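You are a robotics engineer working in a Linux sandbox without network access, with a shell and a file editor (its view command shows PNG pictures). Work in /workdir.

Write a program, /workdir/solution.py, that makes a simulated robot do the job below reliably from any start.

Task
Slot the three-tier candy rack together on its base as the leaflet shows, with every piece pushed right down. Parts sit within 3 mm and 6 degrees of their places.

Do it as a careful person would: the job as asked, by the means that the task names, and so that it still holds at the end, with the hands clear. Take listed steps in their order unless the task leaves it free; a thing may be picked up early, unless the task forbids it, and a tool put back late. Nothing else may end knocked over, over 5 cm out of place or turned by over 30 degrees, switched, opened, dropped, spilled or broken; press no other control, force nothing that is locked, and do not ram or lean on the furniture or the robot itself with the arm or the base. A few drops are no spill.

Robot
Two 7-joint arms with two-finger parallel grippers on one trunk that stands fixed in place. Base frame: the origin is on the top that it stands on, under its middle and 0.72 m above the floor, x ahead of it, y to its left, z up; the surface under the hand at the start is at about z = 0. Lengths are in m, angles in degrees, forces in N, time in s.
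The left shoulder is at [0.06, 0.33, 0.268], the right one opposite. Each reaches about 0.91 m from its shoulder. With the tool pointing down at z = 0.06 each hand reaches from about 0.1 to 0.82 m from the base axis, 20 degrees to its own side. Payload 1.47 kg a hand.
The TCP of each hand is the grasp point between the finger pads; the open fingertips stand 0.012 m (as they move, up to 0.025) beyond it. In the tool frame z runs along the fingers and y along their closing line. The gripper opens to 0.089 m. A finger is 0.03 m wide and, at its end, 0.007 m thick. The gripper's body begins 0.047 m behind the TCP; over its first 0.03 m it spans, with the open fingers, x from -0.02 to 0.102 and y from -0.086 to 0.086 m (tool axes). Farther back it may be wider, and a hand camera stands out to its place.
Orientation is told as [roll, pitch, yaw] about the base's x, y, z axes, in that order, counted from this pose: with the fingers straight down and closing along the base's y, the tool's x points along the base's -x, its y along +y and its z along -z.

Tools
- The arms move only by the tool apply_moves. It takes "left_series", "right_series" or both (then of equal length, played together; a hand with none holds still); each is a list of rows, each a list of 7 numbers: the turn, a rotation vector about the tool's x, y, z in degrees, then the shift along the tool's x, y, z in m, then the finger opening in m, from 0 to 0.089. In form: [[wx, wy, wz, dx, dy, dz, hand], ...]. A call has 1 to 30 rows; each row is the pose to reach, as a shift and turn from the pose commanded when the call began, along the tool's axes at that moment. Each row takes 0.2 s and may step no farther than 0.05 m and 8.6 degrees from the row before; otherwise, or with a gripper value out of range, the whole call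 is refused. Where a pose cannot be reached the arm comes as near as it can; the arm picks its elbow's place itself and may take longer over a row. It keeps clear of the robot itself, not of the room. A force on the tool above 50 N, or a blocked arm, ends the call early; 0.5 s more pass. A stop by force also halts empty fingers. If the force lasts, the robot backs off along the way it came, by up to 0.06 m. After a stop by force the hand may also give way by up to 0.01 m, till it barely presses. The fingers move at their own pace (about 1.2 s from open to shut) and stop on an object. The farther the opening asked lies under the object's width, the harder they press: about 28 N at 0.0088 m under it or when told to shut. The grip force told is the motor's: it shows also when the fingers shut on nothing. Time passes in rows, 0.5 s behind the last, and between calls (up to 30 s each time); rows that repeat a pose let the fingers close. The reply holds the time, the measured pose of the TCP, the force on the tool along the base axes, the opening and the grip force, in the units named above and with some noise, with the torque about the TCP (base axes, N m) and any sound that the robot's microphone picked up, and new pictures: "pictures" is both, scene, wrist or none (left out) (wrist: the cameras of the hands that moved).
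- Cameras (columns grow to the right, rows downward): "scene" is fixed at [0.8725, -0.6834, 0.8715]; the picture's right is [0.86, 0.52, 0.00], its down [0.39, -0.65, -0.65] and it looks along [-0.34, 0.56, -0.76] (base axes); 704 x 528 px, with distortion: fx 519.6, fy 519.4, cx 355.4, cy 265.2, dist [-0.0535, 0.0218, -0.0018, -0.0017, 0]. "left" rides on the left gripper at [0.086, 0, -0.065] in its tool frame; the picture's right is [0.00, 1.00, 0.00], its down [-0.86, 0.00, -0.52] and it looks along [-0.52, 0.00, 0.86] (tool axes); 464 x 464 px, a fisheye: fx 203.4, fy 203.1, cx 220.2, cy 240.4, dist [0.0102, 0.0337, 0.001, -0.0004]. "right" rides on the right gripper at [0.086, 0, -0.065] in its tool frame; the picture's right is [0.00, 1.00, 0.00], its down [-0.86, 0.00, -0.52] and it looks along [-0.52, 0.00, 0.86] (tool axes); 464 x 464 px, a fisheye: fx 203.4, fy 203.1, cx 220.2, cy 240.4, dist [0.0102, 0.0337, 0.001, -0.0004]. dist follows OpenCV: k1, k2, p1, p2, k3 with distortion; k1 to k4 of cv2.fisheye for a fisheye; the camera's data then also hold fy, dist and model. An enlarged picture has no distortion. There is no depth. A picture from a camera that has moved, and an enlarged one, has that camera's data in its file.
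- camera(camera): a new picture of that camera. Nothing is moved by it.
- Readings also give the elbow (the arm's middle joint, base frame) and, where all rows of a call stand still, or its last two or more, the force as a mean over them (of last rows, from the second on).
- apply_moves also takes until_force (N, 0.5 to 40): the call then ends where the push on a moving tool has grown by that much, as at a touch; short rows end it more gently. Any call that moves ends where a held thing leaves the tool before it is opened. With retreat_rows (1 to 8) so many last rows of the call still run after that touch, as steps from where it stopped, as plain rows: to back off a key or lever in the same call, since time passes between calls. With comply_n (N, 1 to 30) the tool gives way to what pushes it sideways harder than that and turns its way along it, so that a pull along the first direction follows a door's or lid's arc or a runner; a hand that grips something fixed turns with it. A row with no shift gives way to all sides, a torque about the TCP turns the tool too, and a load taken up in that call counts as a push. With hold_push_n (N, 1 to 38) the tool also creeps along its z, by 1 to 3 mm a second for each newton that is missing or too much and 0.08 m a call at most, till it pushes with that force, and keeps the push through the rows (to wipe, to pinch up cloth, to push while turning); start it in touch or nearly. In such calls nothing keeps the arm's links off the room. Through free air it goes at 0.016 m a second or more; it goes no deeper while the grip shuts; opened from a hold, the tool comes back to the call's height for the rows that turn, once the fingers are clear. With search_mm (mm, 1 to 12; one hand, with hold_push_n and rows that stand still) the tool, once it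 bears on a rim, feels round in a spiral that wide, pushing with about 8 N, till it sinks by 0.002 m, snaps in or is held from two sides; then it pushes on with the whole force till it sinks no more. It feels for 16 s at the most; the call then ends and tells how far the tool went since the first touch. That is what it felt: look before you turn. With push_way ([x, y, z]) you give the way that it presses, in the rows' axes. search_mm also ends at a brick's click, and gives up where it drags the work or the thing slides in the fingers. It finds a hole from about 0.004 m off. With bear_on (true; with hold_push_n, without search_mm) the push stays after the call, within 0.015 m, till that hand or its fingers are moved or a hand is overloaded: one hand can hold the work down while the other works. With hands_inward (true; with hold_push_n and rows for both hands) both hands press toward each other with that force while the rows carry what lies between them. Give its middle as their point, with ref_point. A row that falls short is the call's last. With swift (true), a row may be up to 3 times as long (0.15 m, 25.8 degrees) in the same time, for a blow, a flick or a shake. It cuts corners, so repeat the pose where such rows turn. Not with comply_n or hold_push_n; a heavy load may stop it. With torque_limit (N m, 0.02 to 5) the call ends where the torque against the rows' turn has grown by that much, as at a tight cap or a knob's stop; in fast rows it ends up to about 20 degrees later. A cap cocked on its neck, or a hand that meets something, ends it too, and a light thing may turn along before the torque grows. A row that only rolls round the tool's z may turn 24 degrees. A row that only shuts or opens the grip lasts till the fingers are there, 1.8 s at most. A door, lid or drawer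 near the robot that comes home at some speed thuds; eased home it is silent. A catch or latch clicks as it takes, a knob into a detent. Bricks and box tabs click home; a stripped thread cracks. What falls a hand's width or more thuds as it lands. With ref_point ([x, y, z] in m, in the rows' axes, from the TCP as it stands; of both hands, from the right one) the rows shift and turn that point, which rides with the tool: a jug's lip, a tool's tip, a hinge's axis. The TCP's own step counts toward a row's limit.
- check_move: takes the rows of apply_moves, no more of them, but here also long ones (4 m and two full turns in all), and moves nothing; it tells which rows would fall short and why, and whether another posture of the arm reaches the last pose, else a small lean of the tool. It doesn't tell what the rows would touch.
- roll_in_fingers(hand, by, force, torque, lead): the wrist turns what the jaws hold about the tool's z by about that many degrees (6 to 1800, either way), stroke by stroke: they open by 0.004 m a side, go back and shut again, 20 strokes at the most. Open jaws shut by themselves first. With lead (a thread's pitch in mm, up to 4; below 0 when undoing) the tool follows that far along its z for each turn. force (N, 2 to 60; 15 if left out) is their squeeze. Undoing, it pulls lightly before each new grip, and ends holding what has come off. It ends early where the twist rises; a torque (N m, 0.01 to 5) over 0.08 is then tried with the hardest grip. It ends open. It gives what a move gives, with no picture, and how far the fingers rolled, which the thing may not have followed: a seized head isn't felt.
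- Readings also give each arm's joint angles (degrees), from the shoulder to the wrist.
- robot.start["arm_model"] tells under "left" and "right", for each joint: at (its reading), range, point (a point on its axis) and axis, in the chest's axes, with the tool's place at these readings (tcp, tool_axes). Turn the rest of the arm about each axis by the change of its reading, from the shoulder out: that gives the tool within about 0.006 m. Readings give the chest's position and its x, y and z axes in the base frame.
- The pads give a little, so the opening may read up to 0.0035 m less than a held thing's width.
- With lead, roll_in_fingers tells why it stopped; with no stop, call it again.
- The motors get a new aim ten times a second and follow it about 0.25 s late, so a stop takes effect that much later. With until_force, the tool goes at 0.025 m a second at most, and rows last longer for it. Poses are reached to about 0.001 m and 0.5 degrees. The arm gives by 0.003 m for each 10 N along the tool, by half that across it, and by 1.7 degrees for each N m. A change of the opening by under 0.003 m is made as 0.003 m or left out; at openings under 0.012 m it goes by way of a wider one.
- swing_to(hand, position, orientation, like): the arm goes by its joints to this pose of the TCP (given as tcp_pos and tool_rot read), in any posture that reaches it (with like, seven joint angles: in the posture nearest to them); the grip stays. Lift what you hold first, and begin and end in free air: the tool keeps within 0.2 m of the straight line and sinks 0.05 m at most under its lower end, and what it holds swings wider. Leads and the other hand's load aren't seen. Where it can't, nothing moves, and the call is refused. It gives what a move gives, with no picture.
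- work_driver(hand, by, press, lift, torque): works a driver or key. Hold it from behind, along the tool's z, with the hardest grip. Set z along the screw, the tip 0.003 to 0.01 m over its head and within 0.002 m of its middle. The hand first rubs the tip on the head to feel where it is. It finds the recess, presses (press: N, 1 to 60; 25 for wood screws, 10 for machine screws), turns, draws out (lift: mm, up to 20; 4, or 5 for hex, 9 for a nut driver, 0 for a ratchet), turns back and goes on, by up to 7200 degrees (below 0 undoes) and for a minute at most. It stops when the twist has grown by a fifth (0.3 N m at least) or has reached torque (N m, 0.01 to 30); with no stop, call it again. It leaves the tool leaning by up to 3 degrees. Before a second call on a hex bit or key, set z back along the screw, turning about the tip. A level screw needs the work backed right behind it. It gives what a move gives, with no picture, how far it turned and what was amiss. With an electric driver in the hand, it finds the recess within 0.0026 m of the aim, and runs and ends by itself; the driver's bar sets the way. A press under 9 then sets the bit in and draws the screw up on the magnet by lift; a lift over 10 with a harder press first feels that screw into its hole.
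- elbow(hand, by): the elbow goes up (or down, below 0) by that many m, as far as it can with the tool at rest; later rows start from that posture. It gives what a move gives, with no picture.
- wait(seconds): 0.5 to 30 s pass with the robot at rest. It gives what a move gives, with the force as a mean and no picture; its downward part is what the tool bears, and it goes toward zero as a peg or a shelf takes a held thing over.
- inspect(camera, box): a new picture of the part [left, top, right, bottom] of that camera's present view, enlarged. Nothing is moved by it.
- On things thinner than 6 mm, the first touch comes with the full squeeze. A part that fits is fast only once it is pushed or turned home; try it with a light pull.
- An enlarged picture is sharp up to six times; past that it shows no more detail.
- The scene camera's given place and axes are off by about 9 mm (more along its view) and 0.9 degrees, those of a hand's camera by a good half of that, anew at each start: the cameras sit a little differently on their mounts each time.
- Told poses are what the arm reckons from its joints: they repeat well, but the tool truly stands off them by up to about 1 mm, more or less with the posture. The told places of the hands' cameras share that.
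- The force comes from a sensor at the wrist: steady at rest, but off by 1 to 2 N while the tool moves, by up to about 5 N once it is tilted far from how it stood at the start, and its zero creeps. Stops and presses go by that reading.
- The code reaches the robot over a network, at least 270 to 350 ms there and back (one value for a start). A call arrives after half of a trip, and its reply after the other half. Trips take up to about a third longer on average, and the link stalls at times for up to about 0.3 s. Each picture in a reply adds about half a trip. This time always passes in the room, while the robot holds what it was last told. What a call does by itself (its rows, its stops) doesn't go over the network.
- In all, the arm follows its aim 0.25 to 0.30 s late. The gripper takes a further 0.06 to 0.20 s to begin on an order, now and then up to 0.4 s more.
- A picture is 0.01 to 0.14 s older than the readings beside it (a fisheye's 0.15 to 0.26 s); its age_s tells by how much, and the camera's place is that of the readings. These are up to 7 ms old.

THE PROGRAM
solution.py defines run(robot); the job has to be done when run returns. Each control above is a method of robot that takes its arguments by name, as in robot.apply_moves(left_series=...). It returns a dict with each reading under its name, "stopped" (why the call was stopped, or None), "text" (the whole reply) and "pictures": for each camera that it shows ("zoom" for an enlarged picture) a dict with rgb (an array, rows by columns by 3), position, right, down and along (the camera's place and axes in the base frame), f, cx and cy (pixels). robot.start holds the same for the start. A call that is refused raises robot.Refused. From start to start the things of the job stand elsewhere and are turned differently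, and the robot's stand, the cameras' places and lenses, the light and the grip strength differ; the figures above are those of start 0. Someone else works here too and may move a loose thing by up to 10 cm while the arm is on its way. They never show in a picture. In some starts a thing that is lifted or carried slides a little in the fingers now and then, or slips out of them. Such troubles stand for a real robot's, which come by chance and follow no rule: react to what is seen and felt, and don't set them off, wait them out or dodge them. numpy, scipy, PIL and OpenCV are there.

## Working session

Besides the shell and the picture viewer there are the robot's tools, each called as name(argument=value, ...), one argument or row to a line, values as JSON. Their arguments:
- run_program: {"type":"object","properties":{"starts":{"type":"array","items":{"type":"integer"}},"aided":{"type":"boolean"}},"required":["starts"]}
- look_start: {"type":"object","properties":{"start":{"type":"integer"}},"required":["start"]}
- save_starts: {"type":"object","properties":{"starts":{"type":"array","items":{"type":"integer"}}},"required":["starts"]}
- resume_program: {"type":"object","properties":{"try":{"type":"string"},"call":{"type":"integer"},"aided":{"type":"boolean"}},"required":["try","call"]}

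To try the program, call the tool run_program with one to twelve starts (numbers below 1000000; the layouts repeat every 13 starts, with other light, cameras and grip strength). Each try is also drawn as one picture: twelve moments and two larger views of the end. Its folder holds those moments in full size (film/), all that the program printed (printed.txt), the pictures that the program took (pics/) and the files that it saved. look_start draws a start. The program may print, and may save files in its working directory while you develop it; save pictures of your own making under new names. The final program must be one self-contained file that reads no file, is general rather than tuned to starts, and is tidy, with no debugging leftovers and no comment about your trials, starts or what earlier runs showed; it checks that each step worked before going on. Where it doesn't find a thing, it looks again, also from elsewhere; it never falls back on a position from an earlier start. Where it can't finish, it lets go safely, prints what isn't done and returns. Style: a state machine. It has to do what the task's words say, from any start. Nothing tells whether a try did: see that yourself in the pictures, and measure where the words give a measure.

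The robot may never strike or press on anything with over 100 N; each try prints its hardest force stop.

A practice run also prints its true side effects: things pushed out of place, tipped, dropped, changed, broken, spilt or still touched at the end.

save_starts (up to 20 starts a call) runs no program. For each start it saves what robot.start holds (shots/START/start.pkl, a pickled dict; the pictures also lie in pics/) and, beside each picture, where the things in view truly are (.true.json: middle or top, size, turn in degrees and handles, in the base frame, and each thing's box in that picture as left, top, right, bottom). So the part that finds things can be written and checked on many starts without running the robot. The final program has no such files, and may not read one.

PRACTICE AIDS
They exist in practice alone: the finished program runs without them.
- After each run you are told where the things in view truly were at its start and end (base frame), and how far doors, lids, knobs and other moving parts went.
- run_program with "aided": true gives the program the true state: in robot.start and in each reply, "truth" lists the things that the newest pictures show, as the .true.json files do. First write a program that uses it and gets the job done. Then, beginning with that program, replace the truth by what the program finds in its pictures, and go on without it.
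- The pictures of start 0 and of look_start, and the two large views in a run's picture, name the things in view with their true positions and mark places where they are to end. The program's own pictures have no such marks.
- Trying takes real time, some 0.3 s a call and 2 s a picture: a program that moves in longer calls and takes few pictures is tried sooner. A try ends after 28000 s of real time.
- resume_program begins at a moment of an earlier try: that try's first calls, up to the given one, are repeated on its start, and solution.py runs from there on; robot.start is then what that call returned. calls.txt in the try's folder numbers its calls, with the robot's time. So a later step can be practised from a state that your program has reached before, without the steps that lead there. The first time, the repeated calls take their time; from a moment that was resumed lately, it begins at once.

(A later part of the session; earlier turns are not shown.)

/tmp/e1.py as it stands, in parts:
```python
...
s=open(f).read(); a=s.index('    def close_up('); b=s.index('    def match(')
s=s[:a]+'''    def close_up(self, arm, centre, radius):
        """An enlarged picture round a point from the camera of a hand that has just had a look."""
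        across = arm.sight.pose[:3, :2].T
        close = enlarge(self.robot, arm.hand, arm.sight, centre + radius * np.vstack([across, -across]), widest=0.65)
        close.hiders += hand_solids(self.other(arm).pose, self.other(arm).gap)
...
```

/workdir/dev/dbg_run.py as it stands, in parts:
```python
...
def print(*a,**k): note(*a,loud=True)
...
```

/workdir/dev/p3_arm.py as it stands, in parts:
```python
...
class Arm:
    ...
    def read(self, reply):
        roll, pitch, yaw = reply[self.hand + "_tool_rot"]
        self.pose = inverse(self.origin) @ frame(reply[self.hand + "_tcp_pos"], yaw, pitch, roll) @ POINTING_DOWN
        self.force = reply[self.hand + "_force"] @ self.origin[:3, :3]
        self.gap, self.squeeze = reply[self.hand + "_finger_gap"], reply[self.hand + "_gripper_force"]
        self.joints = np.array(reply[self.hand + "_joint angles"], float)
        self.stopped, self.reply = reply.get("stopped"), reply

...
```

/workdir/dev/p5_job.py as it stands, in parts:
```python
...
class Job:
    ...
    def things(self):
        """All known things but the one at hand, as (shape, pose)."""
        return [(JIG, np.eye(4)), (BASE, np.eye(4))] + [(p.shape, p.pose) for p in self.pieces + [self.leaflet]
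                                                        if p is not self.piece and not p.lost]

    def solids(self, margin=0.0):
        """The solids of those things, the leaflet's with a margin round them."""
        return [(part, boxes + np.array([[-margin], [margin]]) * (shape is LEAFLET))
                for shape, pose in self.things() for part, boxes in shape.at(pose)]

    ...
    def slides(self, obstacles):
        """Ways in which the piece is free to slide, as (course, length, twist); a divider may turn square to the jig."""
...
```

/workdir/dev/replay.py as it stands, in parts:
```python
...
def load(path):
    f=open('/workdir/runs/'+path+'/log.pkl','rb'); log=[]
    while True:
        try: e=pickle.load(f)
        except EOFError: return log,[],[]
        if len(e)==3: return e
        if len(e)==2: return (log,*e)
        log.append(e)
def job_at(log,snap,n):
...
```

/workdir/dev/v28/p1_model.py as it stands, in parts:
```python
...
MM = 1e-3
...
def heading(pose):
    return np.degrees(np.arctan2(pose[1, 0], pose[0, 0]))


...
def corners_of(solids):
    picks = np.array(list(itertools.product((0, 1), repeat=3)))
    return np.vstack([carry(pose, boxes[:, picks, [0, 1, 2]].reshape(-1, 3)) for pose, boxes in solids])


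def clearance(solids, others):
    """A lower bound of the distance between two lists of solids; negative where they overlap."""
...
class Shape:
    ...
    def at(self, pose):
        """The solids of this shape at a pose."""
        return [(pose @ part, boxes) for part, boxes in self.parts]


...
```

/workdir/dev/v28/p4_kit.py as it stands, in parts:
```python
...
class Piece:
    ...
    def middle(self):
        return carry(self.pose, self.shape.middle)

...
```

```bash
cd /workdir/dev; sed -n 400,800p p5_job.py
```

```text
        poses = np.array([pads @ nudge(x) @ inverse(pads) @ held for x in grid(np.zeros(6), {3: (20, 2), 4: (60, 2)})])
        swung = poses[np.argsort(-outline_scores([view], arm.shape, poses, 3.0))[:24 * arm.grip.flush]]
        found = max((self.match([view], pose, LOOSE, reaches=WIDE_REACHES) for pose in [held, *swung]),
                    key=lambda found: found.evidence)
        arm.slip = as_nudge(inverse(view.tool) @ found.pose @ arm.grip.pose)

    def examine(self, views):
        """Make sure that the piece sits in its place; if it doesn't, note where it is."""
        piece = self.piece
        found = self.match(views, piece.goal, (2, 2, 2, 1, 1, 1))
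        raised = self.match(views, moved(piece.goal, z=0.012), LOOSE, spans={2: (14, 2), 4: (8, 1)})
        found = raised if raised.support > found.support + 0.1 else found
        piece.pose, piece.lost, self.views = found.pose, found.support < 0.35, []
        if not piece.settle():
            raise Trouble("it does not sit in its place")

    def tool_for(self, x=0.0, z=0.0):
        """The tool's pose that holds the piece this far from its place."""
        return inverse(self.drift) @ moved(self.piece.goal, x=x, z=z) @ inverse(self.arm.hold)

    def above_seat(self):
        return (self.drift @ self.arm.pose @ self.arm.hold)[2, 3] - self.piece.goal[2, 3]

    def hover(self):
        """How far before and above its place the piece is held for measuring."""
        piece = self.piece
        if piece.passes is None:
            return 0.0, piece.kind.entry + 0.01
        return piece.passes[1], piece.passes[0] - piece.goal[2, 3] + 0.01

    def touch_down(self):
        """Lower what the working hand holds until it bears, and let go of it there."""
        arm, piece = self.arm, self.piece
        depth = corners_of(arm.solids(arm.aim))[:, 2].min() - TABLE_Z * MM
        hold, arm.grip = arm.hold, None
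        arm.move((moved(arm.aim, z=-depth - 0.005), 0.004), until_force=4)
        piece.pose, piece.loose, self.views = arm.pose @ hold, True, []
        arm.set_fingers(min(arm.gap + 0.018, 0.089))
        arm.aim = arm.pose
        arm.exit = advanced(arm.aim, -LOOK_BACK)

    # ------------------------------------------------------------ states: getting to know the place

    def survey(self):
        """Find the base, first in the pictures at hand and then from above the table."""
        lookouts = [(arm, x) for x in (0.35, 0.5) for arm in self.arms]
        while self.views or lookouts:
            if self.views:
                view = self.views.pop(0)
            else:
                arm, x = lookouts.pop(0)
                self.work_with(arm)
                self.travel(arm, tool((x, arm.chain.shoulder[1] / 3, PARK_HEIGHT), 180))
                view = arm.move(look=True)
            guesses = scan(view, BASE, frame((0.5, 0, 0.03)), 0.4, range(0, 360, 4), cell=3 * MM)
            best = max((Match([view], BASE, pose, (10, 10, 15, 1, 1, 3)) for pose in guesses),
                       key=lambda found: found.support + found.slots)
            if best.support > 0.87 and best.slots > 0.87 and best.seen > 0.8:
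                for arm in self.arms:
                    arm.rebase(frame(best.pose[:3, 3], heading(best.pose)))
                return self.calibrate
        raise Trouble("the base is not to be seen")

    def calibrate(self):
        """Look at the bare base from five poses to learn one hand camera's mount and the base's exact pose."""
        arm = next(arm for arm in self.arms if not arm.calibrated)
        self.work_with(arm)
        centre = frame(yaw=arm.chain.bearing(np.zeros(3)))
        poses = [arm.within_reach(centre @ tool(position, 180 + turn, tilt)) for position, turn, tilt in (
            ((-0.04, -0.15, 0.24), -45, 0), ((0, 0, 0.14), -90, 0), ((-0.09, 0, 0.14), 0, 20),
            ((0, 0, 0.14), 90, 0), ((-0.04, 0.15, 0.24), 45, 0))]
        self.travel(arm, poses[0])
        views = [arm.move((pose, 0.04), opening=0.025, look=True) for pose in poses]
        guesses = scan(views[1], BASE, np.eye(4), 0.05, [*range(-4, 5, 2), *range(176, 185, 2)], count=2)
        quality, mount, jig = max((hand_eye(views, guess) for guess in guesses), key=lambda result: result[0])
        if quality < 0.85:
            raise Trouble("the base cannot be measured")
        arm.mount, arm.calibrated = mount, True
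        for other in self.arms:
            if other is arm or not other.calibrated:
                other.rebase(jig)
        return self.register if all(arm.calibrated for arm in self.arms) else self.calibrate

    def register(self):
        """Find the base in the scene camera's enlarged picture, which places that camera in the jig's frame."""
        for arm in self.arms:
            self.park(arm)
        self.scene.pose = inverse(self.arms[0].origin) @ self.scene.told
        views, stock = self.overlook(BASE.points * 1.2), [solid for piece in self.pieces for solid in piece.solids()]
        guesses = [Match(views, BASE_SLOTS, guess, (10, 10, 20, 1, 1, 2), stock, reaches=(12, 8, 4, 2)).pose
                   for guess in scan(views[0], BASE, np.eye(4), 0.08, range(-3, 4), count=3)]
        found = max((Match(views, BASE, guess, (10, 10, 20, 1.5, 1.5, 2), stock, reaches=(4, 3, 2, 1.5, 1.5))
                     for guess in guesses), key=lambda found: found.support + found.slots)
        self.scene.pose = inverse(found.pose) @ self.scene.pose
        if min(found.support, found.slots) < 0.92:
            print("The scene camera does not show the base clearly; going on with the hands' cameras alone.")
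            self.scene = None
        return self.scout

    def scout(self):
        """Find the leaflet, which stands by the dividers and may lie or lean over them."""
        leaflet, known = self.leaflet, [self.leaflet.pose] * (self.leaflet_home is not None)
        centre = leaflet.middle() if known else np.array([-0.25, 0.38, 0.1])
        self.views = self.look_at(centre, 0.35, LEAFLET_LOOKOUTS, count=4)
        matches = self.discover(self.views, LEAFLET, centre, 0.3, known)

        def plausibility(found):
            """Its face is the same any way round and its foot is often hidden, but it rests low and on the table."""
            heights = carry(found.pose, LEAFLET.points)[:, 2]
            likeness = sum(np.trace(found.pose[:3, :3].T @ pose[:3, :3]) for pose in known)
            return found.evidence + 0.1 * likeness - 3 * heights.mean() - 10 * (heights.min() < (TABLE_Z - 20) * MM)

        if matches:
            leaflet.pose = max(matches, key=plausibility).pose
            self.leaflet_home = self.leaflet_home if known else leaflet.pose
        leaflet.lost = not matches
        return self.choose

    # ------------------------------------------------------------ states: one piece

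    def choose(self):
        """Go on with the next piece. A leaflet that lies over the board is moved off it first, and back at the end."""
        leaflet = self.leaflet
        self.piece = next((piece for piece in self.pieces if not piece.done), None)
        if self.piece and self.setbacks[self.piece] > SETBACKS_ALLOWED:
            self.piece = None
        if not leaflet.lost and self.setbacks[leaflet] <= SETBACKS_ALLOWED:
            overhang = corners_of(leaflet.solids())[:, 0].max() + BOARD_X * MM
            if overhang > 0.01 if self.piece else self.leaflet_astray():
                leaflet.goal = moved(leaflet.pose, x=-overhang - 0.04) if self.piece else self.leaflet_home
                self.piece = leaflet
        if self.piece is None:
            return self.inspect
        return self.memorise if self.piece.shape is DIVIDER and not (self.memory or self.piece.loose) else self.find

    def memorise(self):
        """Take pictures of where the dividers travel; one that falls there is small, and best found by what has changed."""
        self.memory = [view for centre in DIVIDER_ZONES for view in self.look_round(centre, 0.2)]
        return self.find

    def find(self):
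        """Go to where the piece should be and look for it."""
        piece = self.piece
        look_again = self.scout if piece is self.leaflet else self.search
        if piece.lost:
            return look_again
        for looks in range(3):
            arm = self.plan()
            if arm is None or piece.spurned.total() >= 4 and any(self.pokes()):
                return self.poke
            change = as_nudge(inverse(arm.aim) @ arm.within_reach(self.stand_off(ENTRY_BACK)))
            if looks and arm is self.arm and np.abs(change).max() < 20:
                break
            self.work_with(arm)
            if not self.identify(self.come_in()):
                piece.lost = True
                piece.spurned[self.grip] += piece.loose
                self.setbacks[piece] += 1
                return look_again
            if piece is not self.leaflet and piece.settle():
                return self.choose
        return self.approach

    def search(self):
        """Look for a piece that has fallen or been moved: round its last place first, then all along the board."""
        piece = self.piece
        self.follow_board()
        last = np.r_[piece.middle()[:2], 0.03]
        first, then = (sorted(places, key=lambda place: np.linalg.norm(place - last)) for places in (
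            DIVIDER_ZONES if piece.shape is DIVIDER else [last],
            np.array([*itertools.product((0.05, -0.2), (-0.4, -0.2, 0, 0.2, 0.4), [0.03])])))
        for centre in first + then:
            views = self.look_round(centre, 0.2)
            matches = self.discover(views, piece.shape, centre, 0.2, piece.kind.stock + [piece.goal])
            if matches:
                piece.found_at(max(matches, key=lambda found: found.evidence).pose)
                piece.settle()
                self.views = views
                return self.choose
        self.setbacks[piece] += SETBACKS_ALLOWED // 2
        raise Trouble("it is nowhere to be seen")

    def poke(self):
        """Slide a fallen piece that no grip can get at, if possible to where one can, and look for it again."""
        piece, start = self.piece, self.piece.pose
        pokes = sorted(self.pokes(), key=lambda poke: poke[0])
        piece.lost, piece.spurned = True, collections.Counter()
        self.setbacks[piece] += 1
        if not pokes:
            raise Trouble("no hand can get at it")
        for _, arm, first, last in pokes + pokes[:1]:
            piece.pose = last @ inverse(first) @ start
            if self.plan():
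                break
        self.work_with(arm)
        entry = arm.within_reach(advanced(first, -ENTRY_BACK))
        self.travel(arm, entry)
        arm.move((entry, 0.04), (advanced(first, -0.05), 0.02), opening=0.0)
        arm.move((first, 0.005), until_force=4)
        if arm.pose[2, 3] < first[2, 3] + 0.012:
            guard = {"hold_push_n": 5} if arm.stopped else {"until_force": 10}
            arm.move((moved(last, *(arm.aim - first)[:3, 3]), 0.003), **guard)
        arm.aim = arm.pose
        arm.exit = advanced(arm.aim, -LOOK_BACK)
        return self.search

    def approach(self):
        """Come close to the piece and measure it again."""
        arm = self.arm
        arm.exit = arm.within_reach(self.stand_off(ENTRY_BACK))
        view = arm.move((arm.exit, 0.02), (self.stand_off(LOOK_BACK), 0.03), opening=self.grip.opening, look=True)
        if not self.recognise(view, (3, 3, 0.5, 0.2, 0.2, 2)):
            raise Trouble("it is not where it was")
        return self.grasp

    def grasp(self):
        """Bring the open fingers round the piece, shut them and check that they hold it."""
        piece, arm, grip = self.piece, self.arm, self.grip
        growth = fingertip(grip.width) - fingertip(grip.opening)
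        if grip.flush:
            arm.move((self.stand_off(0.05), 0.01), (self.stand_off(0.012), 0.005), (self.stand_off(-growth - 0.003), 0.0015),
                     until_force=4)
            depth = (inverse(self.stand_off(0)) @ arm.pose)[2, 3] - growth
            free = depth > -0.0035
            if free:
                arm.move((self.stand_off(-depth), 0.003))
        else:
            arm.move((self.stand_off(0.05), 0.01), (self.stand_off(0), 0.005), until_force=7)
            free = not arm.stopped
        if not (free and arm.take(piece.shape, grip, piece.pose)):
            piece.spurned[grip] += 1
            arm.set_fingers(grip.opening)
            arm.move((self.stand_off(LOOK_BACK), 0.015))
            raise Trouble("the fingers missed it" if free else "the fingers met something")
        giver = self.other(arm)
        if giver.grip:
            giver.let_go(0.008)
            giver.move((advanced(giver.aim, -0.04), 0.01), (advanced(giver.aim, -0.1), 0.025))
            arm.exit = None
            self.park(giver)
            return self.transport
        return self.shift if piece is self.leaflet else self.lift

    def shift(self):
        """Raise the leaflet, aslant if it is tucked under a piece, and set it down at its goal; then see where it rests."""
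        arm, pieces = self.arm, [solid for piece in self.pieces for solid in piece.solids()]
        end = self.leaflet.goal @ inverse(arm.hold)
        height = max(arm.aim[2, 3], end[2, 3]) + 0.035
        up = max((at_height(moved(arm.aim, x, y), height) for x, y in ((0, 0), (0, 0.04), (0, -0.04), (-0.04, 0))),
                 key=lambda up: min(0.0, *(clearance(arm.solids(between(arm.aim, up, t)), pieces) for t in (0.2, 0.4, 0.7))))
        arm.move((up, 0.004), (at_height(end, height), 0.005), until_force=15)
        self.touch_down()
        self.setbacks[self.leaflet] += 1
        return self.scout

    def lift(self):
        """Raise the piece out of where it stands and bring it into the open."""
        arm = self.arm
        arm.move((moved(arm.aim, z=0.036), 0.005), until_force=15)
        if arm.stopped:
            self.piece.spurned[arm.grip] += 1
            self.touch_down()
            raise Trouble("it is caught on something")
        if arm.exit is not None:
            arm.move((at_height(arm.exit, max(arm.exit[2, 3], arm.aim[2, 3])), 0.03))
            arm.exit = None
        return self.transport if self.direct else self.hand_over

    def hand_over(self):
        """Hold the piece out between the arms, for the other hand to take it as the rack needs it."""
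        piece, giver = self.piece, self.arm
        for _ in range(3):
            cost, grip, goal, pose = min(self.meetings(giver), key=lambda meeting: meeting[0], default=(np.inf,) * 4)
            if cost == np.inf:
                return self.put_down
            self.travel(giver, pose @ inverse(giver.hold))
            self.measure_sag(giver.move((pose @ inverse(giver.hold), 0.02), look=True))
            if np.abs(as_nudge(inverse(pose) @ giver.pose @ giver.hold)[3:]).max() < 8:
                break
        piece.pose, piece.goal, piece.loose, self.views = giver.pose @ giver.hold, goal, True, [giver.sight]
        self.arm, self.grip, self.way, self.direct = self.other(giver), grip, grip.ways[-1], True
        if not self.recognise(self.come_in(), LOOSE):
            raise Trouble("the second hand does not see it")
        return self.approach

    def put_down(self):
        """Lay the piece flat on a free part of the board or the table, where it can be gripped anew."""
        arm = self.arm
        places = [tool((x, y, 0.06), yaw) for x, y in ((0.08, 0.3), (-0.28, -0.05)) for yaw in range(0, 360, 45)]
        pose = min(places, key=lambda place: arm.chain.strain([place]) + tightness(
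            clearance(arm.solids(moved(place, z=-0.03)), self.solids(margin=0.02)) / 5))
        self.travel(arm, pose)
        arm.move((pose, 0.03))
        self.touch_down()
        return self.find

    def transport(self):
        """Carry the piece over its place, no higher than it has to go."""
        arm, obstacles = self.arm, self.solids()
        self.drift = np.eye(4)
        end = self.tool_for(*self.hover())
        for height in np.arange(max(arm.aim[2, 3], end[2, 3] + 0.02), 0.6, 0.015):
            up, over = (arm.within_reach(at_height(pose, height)) for pose in (arm.aim, end))
            path = [between(up, over, part) for part in np.linspace(0, 1, 15)]
            if all(clearance(arm.solids(pose), obstacles) > 0.025 for pose in path):
                break
        if arm.can_follow(path[::2]) and up[2, 2] < -0.6:
            arm.move((up, 0.03), (up, 0.03), (over, 0.035))
        else:
            self.travel(arm, over)
        self.watch()
        self.measure(arm.move((over, 0.03), look=True))
        return self.align

    def align(self):
        """Hold the piece just above its slots and measure it there until it is in line."""
        arm = self.arm
        for _ in range(4):
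            hover = self.tool_for(*self.hover())
            level = arm.within_reach(at_height(hover, max(hover[2, 3] + 0.015, arm.aim[2, 3])))
            clear = at_height(hover, min(level[2, 3], hover[2, 3] + 0.06))
            arm.move((level, 0.01), (clear, 0.025), (moved(hover, z=0.015), 0.015))
            self.measure(arm.move((hover, 0.005), until_force=6, look=True))
            if np.abs(as_nudge(inverse(arm.aim) @ self.tool_for(*self.hover()))).max() < 1.5:
                break
        return self.insert

    def insert(self):
        """Lower the piece into its slots, giving way sideways, and push it down onto its seat."""
        piece, arm = self.piece, self.arm
        aside, lift = self.hover()
        if piece.passes is not None:
            arm.move((self.tool_for(aside, lift - 0.002), 0.004), (self.tool_for(aside, lift - 0.014), 0.004), until_force=6)
            if arm.stopped:
                raise Trouble("it meets the rack on its way down")
            aside, lift = piece.passes[2], lift - 0.01
        arm.move((self.tool_for(aside, lift - 0.004), 0.004))
        arm.move((self.tool_for(aside, -0.01), 0.0022), until_force=10, comply_n=1.5)
        if abs(self.above_seat()) > 0.0025:
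            self.measure(arm.move(look=True))
        if piece.kind.entry / 2 < self.above_seat() < piece.kind.entry + 0.003:
            arm.move(hold_push_n=10, search_mm=3, push_way=(-arm.aim[2, :3]).tolist())
            arm.aim = arm.pose
        if self.above_seat() > piece.kind.entry / 2:
            raise Trouble(f"it stops {self.above_seat() / MM:.0f} mm above its seat")
        return self.release

    def release(self):
        """Let go, draw back and check in the pictures that the piece sits in its place."""
        piece, arm = self.piece, self.arm
        arm.let_go(0.006)
        piece.pose, piece.loose = piece.goal, True
        view = arm.move((moved(arm.aim, z=0.03), 0.015), (moved(arm.aim, z=LOOK_BACK), 0.03), look=True)
        self.examine(self.placed([view] + self.side_views(piece.goal), piece.solids()) or [view])
        return self.choose

    def recover(self):
        """Go on from what the hands feel: with the piece if one of them still holds it well, else by finding it anew."""
        piece, reply = self.piece, self.robot.wait(seconds=1)
        for arm in self.arms:
            arm.read(reply)
            arm.aim = arm.pose
            if arm.grip and not arm.pinches():
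                piece.pose, piece.lost, piece.loose, arm.grip = arm.pose @ arm.hold, True, True, None
        holder = next((arm for arm in self.arms if arm.grip), None)
        if holder is not self.arm and not piece.lost:
            piece.spurned[self.grip] += 1
            self.direct = False
        if holder is None:
            return self.choose
        piece.lost = False
        self.work_with(holder)
        if holder.feels(holder.grip) and piece is not self.leaflet and self.setbacks[piece] <= SETBACKS_ALLOWED:
            return self.lift
        self.touch_down()
        return self.choose

    # ------------------------------------------------------------ states: the end

    def inspect(self):
        """Look the rack over once more."""
        views = self.look_round(0.08 * EZ, 0.17, count=3)
        self.park(self.arm)
        views = self.placed(views + self.overlook(np.vstack([carry(p.goal, p.shape.points) for p in self.pieces])))
        for self.piece in [piece for piece in self.pieces if piece.done and views]:
            self.examine(views)
        return self.finish

    def finish(self):
        """Leave with empty hands."""
        for self.arm in self.arms:
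            if self.arm.grip:
                self.touch_down()
            self.park(self.arm)


def run(robot):
    Job(robot).run()
```

```bash
cd /workdir/dev; cat p3_arm.py p4_kit.py
```

```text
# ---------------------------------------------------------------- cameras and arms

class Trouble(Exception):
    """Something that the present step cannot put right."""


def enlarge(robot, camera, view, points, widest=1.0):
    """A new, enlarged picture round some points, from the camera that took `view` and has not moved since."""
    pixels = view.pixels_of(points)
    size = np.array(view.image.shape[1::-1])
    half = size / 2 * np.clip(((np.ptp(pixels, axis=0) + 12) / size).max(), 1 / 6, widest)
    middle = np.clip((pixels.min(0) + pixels.max(0)) / 2, half, size - half)
    reply = robot.inspect(camera=camera, box=[int(v) for v in (*middle - half, *middle + half)])
    close = View(reply["pictures"]["zoom"])
    turn = inverse(view.told) @ close.told
    turn[:3, 3] = 0
    close.pose, close.hiders = view.pose @ turn, list(view.hiders)
    return close


class Kinematics:
    """One arm's chain, to choose postures with the elbow up and the joints well inside their ranges.

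    `rest` is the frame at its shoulder along whose x it parks; `body` holds its own column and the other, parked arm.
    """

    FREE_JOINTS = [0, 1, 3, 4, 5, 6]
    LOWEST, HIGHEST = (-165, -50, -1, 30, -150, -80, -165), (165, 100, 1, 177, 150, 170, 165)
    FOREARM = boxes_of(((-60, 60), (-50, 50), (-50, 340)))
    COLUMN = boxes_of(((-50, 50), (-50, 50), (-270, 0)))
    PARKED = boxes_of(((-110, 70), (-70, 70), (-270, 350)), ((0, 450), (-70, 70), (230, 450)), ((280, 450), (-90, 90), (40, 450)))

    def __init__(self, start, hand, origin):
        model = start["arm_model"][hand]
        chest = np.eye(4)
        chest[:3, :3], chest[:3, 3] = np.transpose(start["chest axes"]), start["chest position"]
        chest = inverse(origin) @ chest
        self.ahead = heading(chest)
        self.zero = np.array(model["at"], float)
        self.points = carry(chest, model["point"])
        self.axes = np.array([unit(chest[:3, :3] @ axis) for axis in model["axis"]])
        self.tip = frame(carry(chest, model["tcp"]))
        self.tip[:3, :3] = Rotation.from_matrix(chest[:3, :3] @ np.transpose(model["tool_axes"])).as_matrix()
        self.shoulder = self.points[0]
        self.sense = np.sign(self.axes[0, 2])
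        rests = {side: frame(carry(chest, start["arm_model"][side]["point"][0]), self.ahead + turn)
                 for side, turn in (("left", 35), ("right", -35))}
        self.rest = rests.pop(hand)
        self.body = [(self.rest, self.COLUMN), (*rests.values(), self.PARKED)]

    def forward(self, joints):
        pose, points, axes = np.eye(4), [], []
        for point, axis, angle in zip(self.points, self.axes, joints - self.zero):
            points.append(carry(pose, point))
            axes.append(pose[:3, :3] @ axis)
            turn = nudge([0, 0, 0, *axis * angle])
            turn[:3, 3] = point - turn[:3, :3] @ point
            pose = pose @ turn
        return pose @ self.tip, np.array(points), np.array(axes)

    def bearing(self, position):
        return np.degrees(np.arctan2(*(position - self.shoulder)[1::-1]))

    def solve(self, target, near=None):
        """Joint angles for a tool pose, continuing from `near` if given; None if it is out of reach."""
        bearing = self.bearing(target[:3, 3])
        first, last = self.sense * wrap(bearing - self.ahead), self.sense * wrap(bearing - heading(target))
        joints = np.array([first, 10, 0, 110, 0, 60, last] if near is None else near, float)
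        for _ in range(40):
            pose, points, axes = self.forward(joints)
            turn = Rotation.from_matrix(target[:3, :3] @ pose[:3, :3].T).as_rotvec()
            miss = np.r_[target[:3, 3] - pose[:3, 3], 0.3 * turn]
            if np.linalg.norm(miss) < 1e-4:
                return joints if near is not None else wrap(joints)
            slopes = np.vstack([np.cross(axes, pose[:3, 3] - points).T, 0.3 * axes.T])[:, self.FREE_JOINTS]
            step = np.linalg.solve(slopes.T @ slopes + 1e-5 * np.eye(6), slopes.T @ miss)
            joints[self.FREE_JOINTS] += np.degrees(step * min(1, 0.4 / np.abs(step).max()))
        return None

    def strain(self, poses, obstacles=()):
        """How awkward a run of tool poses is; infinite where the arm cannot follow it or meets something."""
        joints, worst = None, 0.0
        for pose in poses:
            joints = self.solve(pose, joints)
            if joints is None or np.any(joints != np.clip(joints, self.LOWEST, self.HIGHEST)):
                return np.inf
            _, points, axes = self.forward(joints)
            backwards = axes[4] * np.sign(axes[4] @ (points[3] - points[5]))
            forearm = [(pointing(points[5], backwards, axes[5]), self.FOREARM)]
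            if clearance(forearm, obstacles) < 0.005 or clearance(forearm + hand_solids(pose, 0.03), self.body) < 0.02:
                return np.inf
            excess = np.array([abs(joints[6]) - 135, joints[3] - 170, 55 - joints[3]])
            worst = max(worst, np.sum(np.maximum(excess / 10, 0) ** 2))
        return worst


class Arm:
    """One arm: its readings, the pose last commanded (`aim`), its camera's mount and what it holds.

    Poses are given in the jig's frame; `origin` is where this arm reckons that frame to be. `exit` is the
    pose through which the hand has to leave the place where it is before it may go straight up. `sight` is
    its camera's last view, as long as it has not moved since.
    """

    def __init__(self, robot, hand):
        self.robot, self.hand = robot, hand
        self.origin, self.mount = np.eye(4), CAMERA_MOUNT
        self.chain = Kinematics(robot.start, hand, self.origin)
        self.read(robot.start)
        self.aim, self.opening = self.pose, min(self.gap, 0.089)
        self.calibrated = self.parked = False
        self.exit = self.sight = self.shape = self.grip = None
        self.slip = np.zeros(6)

    def rebase(self, jig):
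        """Go on in the frame that has this pose in the present one."""
        self.origin = self.origin @ jig
        self.aim, self.pose = inverse(jig) @ self.aim, inverse(jig) @ self.pose
        self.exit, self.sight = None if self.exit is None else inverse(jig) @ self.exit, None
        self.chain = Kinematics(self.robot.start, self.hand, self.origin)

    def read(self, reply):
        roll, pitch, yaw = reply[self.hand + "_tool_rot"]
        self.pose = inverse(self.origin) @ frame(reply[self.hand + "_tcp_pos"], yaw, pitch, roll) @ POINTING_DOWN
        self.force = reply[self.hand + "_force"] @ self.origin[:3, :3]
        self.gap, self.squeeze = reply[self.hand + "_finger_gap"], reply[self.hand + "_gripper_force"]
        self.joints = np.array(reply[self.hand + "_joint angles"], float)
        self.stopped, self.reply = reply.get("stopped"), reply

    def pinches(self):
        return self.gap > 0.8 * MM and self.squeeze > 8

    def feels(self, grip):
        return self.pinches() and -4.2 * MM < self.gap - grip.width < 3 * MM

    def check_load(self):
        if self.grip and not self.feels(self.grip):
            raise Trouble("it slipped out of the fingers")

    def set_fingers(self, opening):
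        self.opening = opening
        for _ in range(2):
            self.read(self.robot.apply_moves(**{self.hand + "_series": [[0.0] * 6 + [float(opening)]]}, pictures="none"))
            if not self.stopped:
                break
            self.aim = self.pose

    def take(self, shape, grip, pose):
        """Shut the fingers on a piece that has this pose; tells whether they hold it."""
        self.set_fingers(max(0.0, grip.width - 0.015))
        if self.feels(grip):
            self.shape, self.grip = shape, grip
            self.slip = as_nudge(inverse(self.pose) @ pose @ grip.pose) * [1, 0, 1, 0, 1, 0]
        return self.grip is not None

    def let_go(self, margin):
        opening, self.grip = min(self.grip.width + 2 * margin, self.grip.opening), None
        self.set_fingers(opening)
        self.aim = self.pose

    @property
    def hold(self):
        """The held piece's pose in the tool's frame."""
        return nudge(self.slip) @ inverse(self.grip.pose)

    def move(self, *legs, opening=None, look=False, **guards):
        """Go through legs of (pose, metres a row). With `look`, come to rest and return the camera's view."""
        self.parked, self.sight = False, None
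        self.opening = self.opening if opening is None else opening
        poses = [self.aim]
        for pose, step in legs:
            start, change = poses[-1], as_nudge(inverse(poses[-1]) @ pose)
            count = int(np.ceil(max(np.linalg.norm(change[:3]) * MM / step, np.linalg.norm(change[3:]) / 8, 0.01)))
            poses += [between(start, pose, (k + 1) / count) for k in range(count)]
        poses = poses[1:] + poses[-1:] * (2 * look if legs else 1)
        while poses:
            part, poses = poses[:30], poses[30:]
            changes = [as_nudge(inverse(self.aim) @ pose) for pose in part]
            rows = [[*map(float, c[3:]), *map(float, c[:3] * MM), float(self.opening)] for c in changes]
            resting = look and not poses
            self.read(self.robot.apply_moves(**{self.hand + "_series": rows}, **guards,
                                             pictures="wrist" if resting else "none"))
            miss = np.abs(as_nudge(inverse(part[-1]) @ self.pose) * [1, 1, 1, 2, 2, 2]).max()
            self.aim = self.pose if self.stopped or "comply_n" in guards or miss > (2 if resting else 6) else part[-1]
            self.check_load()
            if (self.stopped or miss > 12) and not guards:
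                raise Trouble(f"the {self.hand} arm cannot follow its path")
            if self.stopped:
                return self.move(look=True) if look else None
        self.sight = self.view(self.reply["pictures"][self.hand]) if look else None
        return self.sight

    def swing(self, pose, joints=None, halvings=2):
        """Go to a pose by the joints, into a posture with the elbow up; where the robot finds no way, in shorter stages."""
        joints = self.chain.solve(pose) if joints is None else joints
        if joints is None:
            raise Trouble(f"a pose is out of the {self.hand} arm's reach")
        told = self.origin @ pose @ POINTING_DOWN
        angles = Rotation.from_matrix(told[:3, :3]).as_euler("xyz", degrees=True)
        self.parked, self.sight = False, None
        try:
            self.read(self.robot.swing_to(hand=self.hand, position=told[:3, 3].tolist(),
                                          orientation=angles.tolist(), like=joints.tolist()))
        except self.robot.Refused:
            if not halvings:
                return self.move((pose, 0.03))
            halfway = (self.joints + joints) / 2
            stage = self.chain.forward(halfway)[0]
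            self.swing(at_height(stage, max(stage[2, 3], between(self.aim, pose, 0.5)[2, 3])), halfway, halvings - 1)
            return self.swing(pose, joints, halvings - 1)
        self.aim = self.pose if self.stopped else pose
        self.check_load()
        if self.stopped:
            raise Trouble(f"the {self.hand} arm met something on its way")

    def can_follow(self, path):
        """Whether the arm can go along these poses from the posture that it is in."""
        return self.chain.strain(path) < np.inf and np.abs(self.chain.solve(path[0]) - self.joints).max() < 60

    def within_reach(self, pose):
        """The pose, drawn towards the shoulder as far as the arm needs."""
        inward = unit((self.chain.shoulder - pose[:3, 3]) * [1, 1, 0])
        for distance in np.arange(0, 0.2, 0.01):
            candidate = moved(pose, *inward * distance)
            joints = self.chain.solve(candidate)
            if joints is not None and joints[3] > 38:
                return candidate
        return pose

    def view(self, picture):
        """The hand camera's picture, placed by the tool's pose and the calibrated mount."""
        view = View(picture)
        view.tool = inverse(self.origin) @ view.told @ inverse(CAMERA_MOUNT)
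        view.tool[:3, 3] = self.pose[:3, 3]
        view.pose = view.tool @ self.mount
        view.hiders = [(pose, boxes[1:]) for pose, boxes in hand_solids(view.tool, self.gap)]
        return view

    def solids(self, pose):
        """The hand and what it holds, with the tool at this pose."""
        return hand_solids(pose, self.gap) + (self.shape.at(pose @ self.hold) if self.grip else [])

    def lookout(self, eye, target, stances):
        """The tool's pose that puts the camera near `eye` with `target` in plain sight beside the fingers, if any."""
        outward = frame(yaw=self.chain.bearing(eye))[:3, 0]
        for inward, (turn, lean) in stances:
            place = eye - inward * outward
            pose = pointing(place, target - place, outward) @ frame(yaw=turn, pitch=8, roll=lean) @ frame(-CAMERA_MOUNT[:3, 3])
            if self.chain.strain([pose]) < 5:
                return pose
        return None


# ---------------------------------------------------------------- the kit and how it is gripped (mm)

TOLERANCE = (2.5, 2.5, 2.5, 4.5, 4.5, 4.5)


def tightness(gap):
    """The cost of passing something at this distance."""
    return np.inf if gap < 0.2 * MM else 3 * max(0.0, 1 - gap / (3 * MM))


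class Grip:
    """A way to hold a piece; `pose` is the tool's and `ways` are the directions to come in by, in the piece's frame.

    A final grip can set the piece into the rack. A flush one ends at the far face of a piece that lies flat.
    """

    def __init__(self, pose, ways, width, margin, cost, final, flush):
        self.pose, self.ways, self.cost, self.final, self.flush = pose, ways, cost, final, flush
        self.width, self.opening = width * MM, (width + 2 * margin) * MM


def grips(width, closing, places, cost=0.0, tilts=(0,), margin=8.0, final=False, flush=False):
    """Grips with the camera to either side; a place is where the fingertips come and the way they point."""
    made = []
    for (tips, along), tilt, side in itertools.product(places, sorted({*tilts, *-np.array(tilts)}), (1, -1)):
        way = nudge([0, 0, 0, *closing * tilt])[:3, :3] @ along
        pose = pointing((np.array(tips) - along * 14 * abs(np.sin(tilt * DEG))) * MM, way, np.cross(side * closing, way))
        made.append(Grip(advanced(pose, -fingertip(width * MM)), [along, way][:1 + (tilt != 0)], width, margin,
                         cost + abs(tilt) / 10 + abs(tips[0]) / 40, final, flush))
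    return made


def edge_grips(width, closing, thickness, places, cost=0.0, margin=7.0):
    """Grips across an upright board's edges, from either face."""
    return grips(width, closing, [((x, side * (thickness / 2 - 0.5), z), side * EY) for x, z in places for side in (1, -1)],
                 cost, tilts=(0, 22), margin=margin, flush=True)


def side_grips():
    tiers = list(zip(TIER_X, TIER_Z))
    return (grips(9, EY, [((x, 0, z - 14), -EZ) for x, z in tiers], tilts=(0, 20), final=True)
            + grips(9, EY, [((8, 0, 22), EZ), ((-86, 0, 50), EX), ((88, 0, 20), -EX)], tilts=(0, 20, 40))
            + edge_grips(30, EX, 9, [(x, z + 17.5) for x, z in tiers], margin=4)
            + edge_grips(30, EX, 9, [(x, -17.5) for x in FEET_X], cost=2))


def shelf_grips():
    def across(depth, **options):
        return grips(55, EY, [((x, 0, -depth), -EZ) for x in (0, -45, 45, -80, 80)], tilts=(0, 10, 20), final=True, **options)

    faces = [((x, side * 8, -4.5), -side * EY) for x in (-60, 0, 60) for side in (1, -1)]
    faces += [((side * 100, 0, -4.5), -side * EX) for side in (1, -1)]
    return (across(16) + across(8.5, cost=1, flush=True) + across(8.5, cost=2, flush=True, margin=3)
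            + grips(SHELF_THICKNESS, EZ, faces, tilts=(0, 30)))


def panel_grips(height, depth):
    faces = [((x, 0, 22), EZ) for x in (-60, 0, 60)]
    faces += [((side * 98, 0, z), -side * EX) for side in (1, -1) for z in (height - 25, 26)]
    across = edge_grips(height, EZ, 6, [(x, height / 2) for x in range(-75, 76, 25)]) if height < 80 else []
    return (grips(6, EY, [((x, 0, height - depth), -EZ) for x in (0, -45, 45)], tilts=(0, 20), final=True)
            + grips(6, EY, faces, tilts=(0, 20, 40)) + across
            + edge_grips(15, EX, 6, [(-112.5, -5.5), (112.5, -5.5)], cost=3, margin=1.2))


def divider_grips():
    made = grips(6, EY, [((x, 0, 6), -EZ) for x in (0, -10, 10)], tilts=(0, 15, 30, 45), final=True)
    made += grips(6, EY, [((0, 0, 3), EZ), ((-13, 0, 12), EX), ((13, 0, 12), -EX)], tilts=(0, 30))
    for margin, cost in ((7, 0), (2.5, 1)):
        made += edge_grips(52, EX, 6, [(0, 9)], cost, margin) + edge_grips(52, EX, 6, [(0, -2), (0, 20)], cost + 1, margin)
        made += edge_grips(26, EZ, 6, [(-29.5, 13), (29.5, 13)], cost + 2, margin)
        made += edge_grips(34, EZ, 6, [(x, 9) for x in (0, -10, 10)], cost, margin)
    return made


def leaflet_grips():
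    places = [((x, 0, 130), -EZ) for x in (0, -80, 80, -160, 160)]
    places += [((side * 188, 0, z), -side * EX) for side in (1, -1) for z in (0, 60, 120)]
    return grips(LEAFLET_THICKNESS, EY, places, tilts=(0, 20, 40), margin=10, final=True)


class Kind:
    """Where the jig keeps one kind of piece, how it can be gripped and how deep it goes into its slots."""

    def __init__(self, stock, ways, entry, reversible=True):
        self.stock, self.grips, self.entry, self.reversible = stock, ways, entry * MM, reversible

    @functools.cache
    def partners(self, grip):
        """The final grips with which the other hand can take over a piece held with this one, and at what cost."""
        giver = [solid for back, gap in ((0, grip.width), (0, grip.opening), (0.03, grip.opening))
                 for solid in hand_solids(advanced(grip.pose, -back), gap)]
        gaps = {other: min(clearance(hand_solids(advanced(other.pose, -back), other.opening), giver) for back in (0, 0.025))
                for other in self.grips if other.final and not other.flush}
        return {other: other.cost + tightness(gap / 5) for other, gap in gaps.items() if gap > 3.5 * MM}


class Piece:
    """A piece of the rack: where it belongs and where it was last seen, both in the jig's frame.

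    `passes` tells of an edge that it has to pass closely on its way down: that edge's height, and how far
    the piece is held towards the front above and below it.
    """

    def __init__(self, name, kind, shape, goal, passes=None):
        self.name, self.kind, self.shape, self.goal = name, kind, shape, goal
        self.passes = None if passes is None else np.array(passes) * MM
        self.pose = None
        self.done = self.loose = self.lost = False
        self.spurned = collections.Counter()

    def solids(self):
        return self.shape.at(self.pose)

    def middle(self):
        return carry(self.pose, self.shape.middle)

    def found_at(self, pose):
        """Note where a lost piece has turned up; a shelf is the same either side up."""
        if self.shape in (SHELF, TOP_SHELF) and pose[2, 2] < 0:
            pose = pose @ frame((0, 0, -SHELF_THICKNESS * MM), roll=180)
        self.pose, self.lost, self.loose = pose, False, True

    def goals(self):
        return (self.goal, self.goal @ HALF_TURN)[:1 + self.kind.reversible]

    def settle(self):
        """Tick the piece off if it has just been seen in its place; tells whether that is so."""
        def error(goal):
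            middle = frame(self.shape.middle)
            return np.abs(as_nudge(inverse(goal @ middle) @ self.pose @ middle) / TOLERANCE).max()

        goal = min(self.goals(), key=error)
        was_done, self.done = self.done, not self.lost and error(goal) < 1
        self.loose = not self.done and (self.loose or was_done)
        if self.done:
            self.pose = self.goal = goal
        return self.done


def kit():
    """The pieces in the leaflet's order."""
    sides = Kind([spot(x, -300, -1, -90) for x in (-130, -78)], side_grips(), FOOT_DEPTH, reversible=False)
    shelves = Kind([spot(x, 300, 4, 90) for x in (-49, 36, 121)], shelf_grips(), TAB_HEIGHT)
    lips = Kind([spot(x, -300, BOARD_Z, 90) for x in (130, 78, 26)], panel_grips(LIP_HEIGHT, 13), NOTCH_DEPTH)
    header = Kind([spot(-26, -300, BOARD_Z, 90)], panel_grips(HEADER_HEIGHT, 28), NOTCH_DEPTH)
    dividers = Kind([spot(-130, y, -5) for y in HOLDER_Y], divider_grips(), DIVIDER_TAB)
    tops = [z + SHELF_THICKNESS for z in TIER_Z]
    panels = [spot(x, 0, z - NOTCH_DEPTH, 90) for x, z in zip(NOTCH_X, NOTCH_Z)]
    backs = [z - NOTCH_DEPTH + height for z, height in zip(NOTCH_Z[1:], (LIP_HEIGHT, LIP_HEIGHT, HEADER_HEIGHT))]
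    lanes = [(0, -LANE_Y), (0, LANE_Y), (1, -LANE_Y), (1, LANE_Y), (2, 0)]
    pieces = [Piece(name, sides, SIDE, spot(0, y, 0)) for name, y in (("left side", SIDE_Y), ("right side", -SIDE_Y))]
    pieces += [Piece(f"shelf {k + 1}", shelves, shape, spot(TIER_X[k], 0, tops[k], 90))
               for k, shape in enumerate((SHELF, SHELF, TOP_SHELF))]
    pieces += [Piece(f"lip {k + 1}", lips, LIP, panels[k], (tops[k], 2, -1)) for k in range(3)]
    pieces += [Piece("header", header, HEADER, panels[3], (tops[2], -2, 1))]
    pieces += [Piece(f"divider {k + 1}", dividers, DIVIDER, spot(TIER_X[tier], y, tops[tier]), (backs[tier], 3, 0))
               for k, (tier, y) in enumerate(lanes)]
    for kind in (sides, shelves, lips, header, dividers):
        for piece, pose in zip([p for p in pieces if p.kind is kind], kind.stock):
            piece.pose = pose
    return pieces
```

```bash
cd /workdir/dev; cat t71.py; echo ------; cat t74.py; echo -----; cat replay.py; echo ----; cat x5.py; ls /workdir; ls /workdir/runs 2>/dev/null | tail -15
```

```text
exec(open('replay.py').read())
log,states,ms=load(sys.argv[1])
for st in states:
    if st['name']=='poke':
        job=job_at(log,st['before'],st['n0']-1); p=job.piece; print(st['n0'],p.name,p.pose[:3,3]/MM,Rotation.from_matrix(p.pose[:3,:3]).as_euler('xyz',degrees=True))
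        t=time.time()
        for c,arm,first,last in job.pokes(): print('  ',round(c,2),arm.hand,first[:3,3]/MM,last[:3,3]/MM,round(heading(first)))
        print(time.time()-t); break
------
# plan / pushes on simulated rest poses
exec(open('replay.py').read())
name=sys.argv[1]; cases=pickle.load(open(name,'rb')); log,states,ms=load(cases[0][0]); out={}; t0=time.time()
def make(case):
    st=states[case[1]]; job=job_at(log,st['before'],st['n0']-1)
    for a in job.arms: a.grip=None
    job.piece.found_at(case[2]); return job
if __name__=='__main__':
  for k,case in enumerate(cases):
    if time.time()-t0>float(sys.argv[2]): break
    job=make(case); p=job.piece; t=time.time(); arm=job.plan(); r='grip' if arm else 'push' if any(job.pokes()) else 'NONE'
    out[k]=r; print(k,p.name,(p.middle()/MM).round(),'normal',p.pose[:3,1].round(2),'head',round(heading(p.pose)),r,job.direct if arm else '',round(time.time()-t,1),flush=True)
  pickle.dump(out,open(name.replace('rest_','res_'),'wb'))
-----
# offline helpers: rebuild views from a debug log
for f in 'p1_model p2_vision p3_arm p4_kit p5_job dbg'.split(): exec(compile(open('/workdir/dev/%s.py'%f).read(),'/workdir/dev/%s.py'%f,'exec'))
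class FakeRobot:
    class Refused(Exception): pass
    def __init__(s,start): s.start=start; s.next=None
    def inspect(s,**k): return s.next
OLD2NEW=frame(roll=60.3-90)@frame((0,0.0015,0.1525))
def load(path):
    f=open('/workdir/runs/'+path+'/log.pkl','rb'); log=[]
    while True:
        try: e=pickle.load(f)
        except EOFError: return log,[],[]
        if len(e)==3: return e
        if len(e)==2: return (log,*e)
        log.append(e)
def job_at(log,snap,n):
    job=Job(FakeRobot(log[0][3]))
    for a in job.arms:
        a.rebase(snap['cal'][a.hand][1]); a.mount=snap['cal'][a.hand][0]
        a.read([l[3] for l in log[:n+1] if a.hand+'_tcp_pos' in l[3]][-1]); a.aim=a.pose
        if a.hand==snap['hand']: job.arm=a
    for p,a,b,c in zip(job.pieces,snap['poses'],snap['goals'],snap['done']): p.pose,p.goal,p.done=a,b,c
    p=job.piece=(job.pieces+[job.leaflet])[snap['piece']] if snap['piece'] is not None else None
    job.drift=snap['drift']
    if snap['scene'] is None: job.scene=None
    else: job.scene.pose=snap['scene']
    if 'holds' in snap:
        for q,a,b in zip(job.pieces,snap['loose'],snap['lost']): q.loose,q.lost=a,b
        job.way,job.direct=snap['way'],snap['direct']
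        if 'leaf' in snap: job.leaflet.pose,job.leaflet.lost,job.leaflet.goal,job.leaflet_home=snap['leaf']
        elif snap['leaflet'] is not None and abs(snap['leaflet'][1,3])<0.7: job.leaflet.pose,job.leaflet.lost=snap['leaflet']@OLD2NEW,False
        mk=lambda g: None if g is None else Grip(*g)
        job.grip=mk(snap['grip'])
        for a in job.arms: a.grip,a.slip=mk(snap['holds'][a.hand][0]),snap['holds'][a.hand][1].copy(); a.shape=p.shape if p else None
    elif p is not None and snap['grip'] is not None:
        job.grip=job.arm.grip=Grip(snap['grip'],[-EZ],6,8,0,True,False); job.arm.slip=snap['slip'].copy(); job.arm.shape=p.shape
    return job
def state_at(states,n): return [s for s in states if s['n0']<=n<s['n1']][-1]
def wrist_at(job,log,n):
    h=[h for h in log[n][3]['pictures'] if h in('left','right')][0]; a=[a for a in job.arms if a.hand==h][0]; a.read(log[n][3]); return a.view(log[n][3]['pictures'][h])
def zoom_at(job,log,n):
    job.robot.next=log[n][3]
    cam=log[n][2]['camera']
    if cam=='scene':
        for a in job.arms: a.read([l[3] for l in log[:n+1] if a.hand+'_tcp_pos' in l[3]][-1])
        return job.overlook(BASE.points)[0]
    for a in job.arms: a.read([l[3] for l in log[:n+1] if a.hand+'_tcp_pos' in l[3]][-1])
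    k=max(i for i in range(n) if cam in (log[i][3].get('pictures') or {})); w=wrist_at(job,log,k); a=[a for a in job.arms if a.hand==cam][0]; a.sight=w
    return job.close_up(a,w.pose[:3,3]+0.3*w.pose[:3,2],0.1)
def remeasure(log,m):
    job=job_at(log,m,m['n']); w=wrist_at(job,log,m['n']); job.robot.next=log[m['n']+1][3]; job.quality=job.measure(w); return job
def shots(run):
    out={}
    for k,d in pickle.load(open('/workdir/runs/%s/shots.pkl'%run,'rb')).items():
        v=View.__new__(View); v.__dict__=d; v.novel=np.ones((*v.image.shape[:2],1),np.float32); v.hiders=[]; out[k]=v
    return out
----
drops(lambda rng,job:{p.name:int(rng.integers(10,34)) for p in job.pieces if rng.random()<(0.25 if p.shape is SIDE else 0.4 if p.shape is HEADER else 0.25)})
LOUD[:]=[]
QUIET.append(1)

LOUD[:]=['poke']
def force(job,px):
    if seed_of(px) in [130566706, 109002683, 133547234, 125657834, 134689368, 148483720]: return
    f=job.find; seen=set()
    def g():
        p=job.piece
        if p.loose and not p.lost and p is not job.leaflet and p.name not in seen and abs(p.pose[2,2])<0.9:
            seen.add(p.name)
            if any(job.pokes()): return job.poke
        return f()
    job.find=g
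SETUP.append(force)
dev
mont.py
pics
runs
shots
solution.py
start0
029_start140
029_start141
030_start140
031_start142
031_start143
031_start144
031_start145
031_start146
031_start147
031_start148
031_start149
031_start150
031_start151
031_start152
031_start153
```

```bash
cd /workdir/dev; cat > t75.py <<'E'
exec(open('replay.py').read())
log,states,ms=load('031_start152')
st=[s for s in states if s['name']=='poke'][0]
job=job_at(log,st['before'],st['n0']-1); p=job.piece
print(p.name,p.pose[:3,3]/MM,p.pose[:3,:3].round(2),p.middle()/MM, heading(p.pose))
c=corners_of(p.solids())/MM; print(c.min(0),c.max(0))
ob=job.solids(margin=0.008)
print('touch',clearance(p.solids(),ob)/MM)
for shape,pose in job.things():
    print(shape.name,(pose[:3,3]/MM).round(),round(clearance(p.solids(),shape.at(pose))/MM,1))
print(list(job.slides(ob)))
E
python t75.py; grep -n "DROP\|TEXT\|search\|poke" /workdir/runs/031_start152/notes.txt | head -20; ls /workdir/runs/031_start152 /workdir/runs/031_start152/film
```

```text
divider 3 [-63.7  114.34  12.9 ] [[-0.88  0.17 -0.44]
 [-0.08 -0.97 -0.21]
 [-0.46 -0.15  0.87]] [-67.66 112.43  20.76] -174.73818763160378
[-95.92 104.39   0.65] [-40.42 119.29  45.32]
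touch -0.1062376572213506
jig [0. 0. 0.] 10.9
base [0. 0. 0.] 0.6
side [  0. 100.   0.] -0.1
side [   0. -100.    0.] 199.9
two-slot shelf [62.  0. 59.] 78.2
two-slot shelf [ 0.  0. 84.] 39.0
one-slot shelf [-62.   0. 109.] 54.7
lip [93.  0.  0.] 130.5
lip [31.  0. 25.] 68.5
lip [-31.   0.  50.] 20.5
header [-93.   0.  75.] 44.5
divider [ 62. -33.  59.] 162.8
divider [62. 33. 59.] 102.8
divider [-130.  346.   -5.] 227.7
divider [-130.  392.   -5.] 273.5
leaflet [-362.  502.  205.] 273.2
[(0, 0.015, 0), (0, 0.015, np.float64(-5.261812368396221)), (0, 0.03, 0), (0, 0.03, np.float64(-5.261812368396221)), (0, 0.06, 0), (0, 0.06, np.float64(-5.261812368396221)), (90, 0.015, 0), (90, 0.015, np.float64(-5.261812368396221)), (90, 0.03, 0), (90, 0.03, np.float64(-5.261812368396221)), (90, 0.03, np.float64(84.73818763160378)), (90, 0.06, 0), (90, 0.06, np.float64(-5.261812368396221)), (90, 0.06, np.float64(84.73818763160378)), (90, 0.09, 0), (90, 0.09, np.float64(-5.261812368396221)), (90, 0.09, np.float64(84.73818763160378)), (180, 0.015, 0), (180, 0.015, np.float64(-5.261812368396221)), (180, 0.03, 0), (180, 0.03, np.float64(-5.261812368396221)), (180, 0.06, 0), (180, 0.06, np.float64(-5.261812368396221)), (180, 0.09, 0), (180, 0.09, np.float64(-5.261812368396221)), (np.float64(5.261812368396221), 0.015, 0), (np.float64(5.261812368396221), 0.03, 0), (np.float64(5.261812368396221), 0.06, 0), (np.float64(95.26181236839622), 0.015, 0), (np.float64(95.26181236839622), 0.03, 0), (np.float64(95.26181236839622), 0.06, 0), (np.float64(95.26181236839622), 0.09, 0), (np.float64(185.26181236839622), 0.015, 0), (np.float64(185.26181236839622), 0.03, 0), (np.float64(185.26181236839622), 0.06, 0), (np.float64(185.26181236839622), 0.09, 0)]
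288:   TEXT 390 transport divider 3 heard: thud
294:   MOVED 392 search divider 3 lane divider to [-66.2 112.6  20. ] 185 29 by 115
305:392 search divider 3 1014.7 l [-63.7 114.3  12.9] [ -10.   28. -175.] loose true-est [ 1.5  0.1 -0.8] tilt 29 cpu 95.7
308:426 poke divider 3 1014.7 l [-63.7 114.3  12.9] [ -10.   28. -175.] LOST true-est [ 1.5  0.1 -0.8] tilt 29 grip 7 w6 direct cpu 9.9
323:427 search divider 3 1128.5 l [-63.8 114.4  12.9] [ -10.   28. -175.] loose true-est [ 1.6  0.1 -0.8] tilt 29 cpu 96.3
326:460 poke divider 3 1128.5 l [-63.8 114.4  12.9] [ -10.   28. -175.] LOST true-est [ 1.6  0.1 -0.8] tilt 29 grip 7 w6 direct cpu 12.2
341:461 search divider 3 1244.1 l [-63.8 114.4  13.1] [ -10.   27. -175.] loose true-est [ 1.6  0.1 -0.9] tilt 29 cpu 104.4
344:494 poke divider 3 1244.1 l [-63.8 114.4  13.1] [ -10.   27. -175.] LOST true-est [ 1.6  0.1 -0.9] tilt 29 grip 7 w6 direct cpu 13.3
359:495 search divider 3 1359.7 l [-63.8 114.4  13.1] [ -10.   28. -175.] loose true-est [ 1.5  0.1 -0.9] tilt 29 cpu 109.6
362:528 poke divider 3 1359.7 l [-63.8 114.4  13.1] [ -10.   28. -175.] LOST true-est [ 1.5  0.1 -0.9] tilt 29 grip 7 w6 direct cpu 13.4
/workdir/runs/031_start152:
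calls.txt
film
film.png
log.pkl
notes.txt
pics
printed.txt
solution.py

/workdir/runs/031_start152/film:
00_0s.png
01_43s.png
02_108s.png
03_167s.png
04_272s.png
05_392s.png
06_486s.png
07_674s.png
08_930s.png
09_1173s.png
10_1392s.png
11_1568s.png
```

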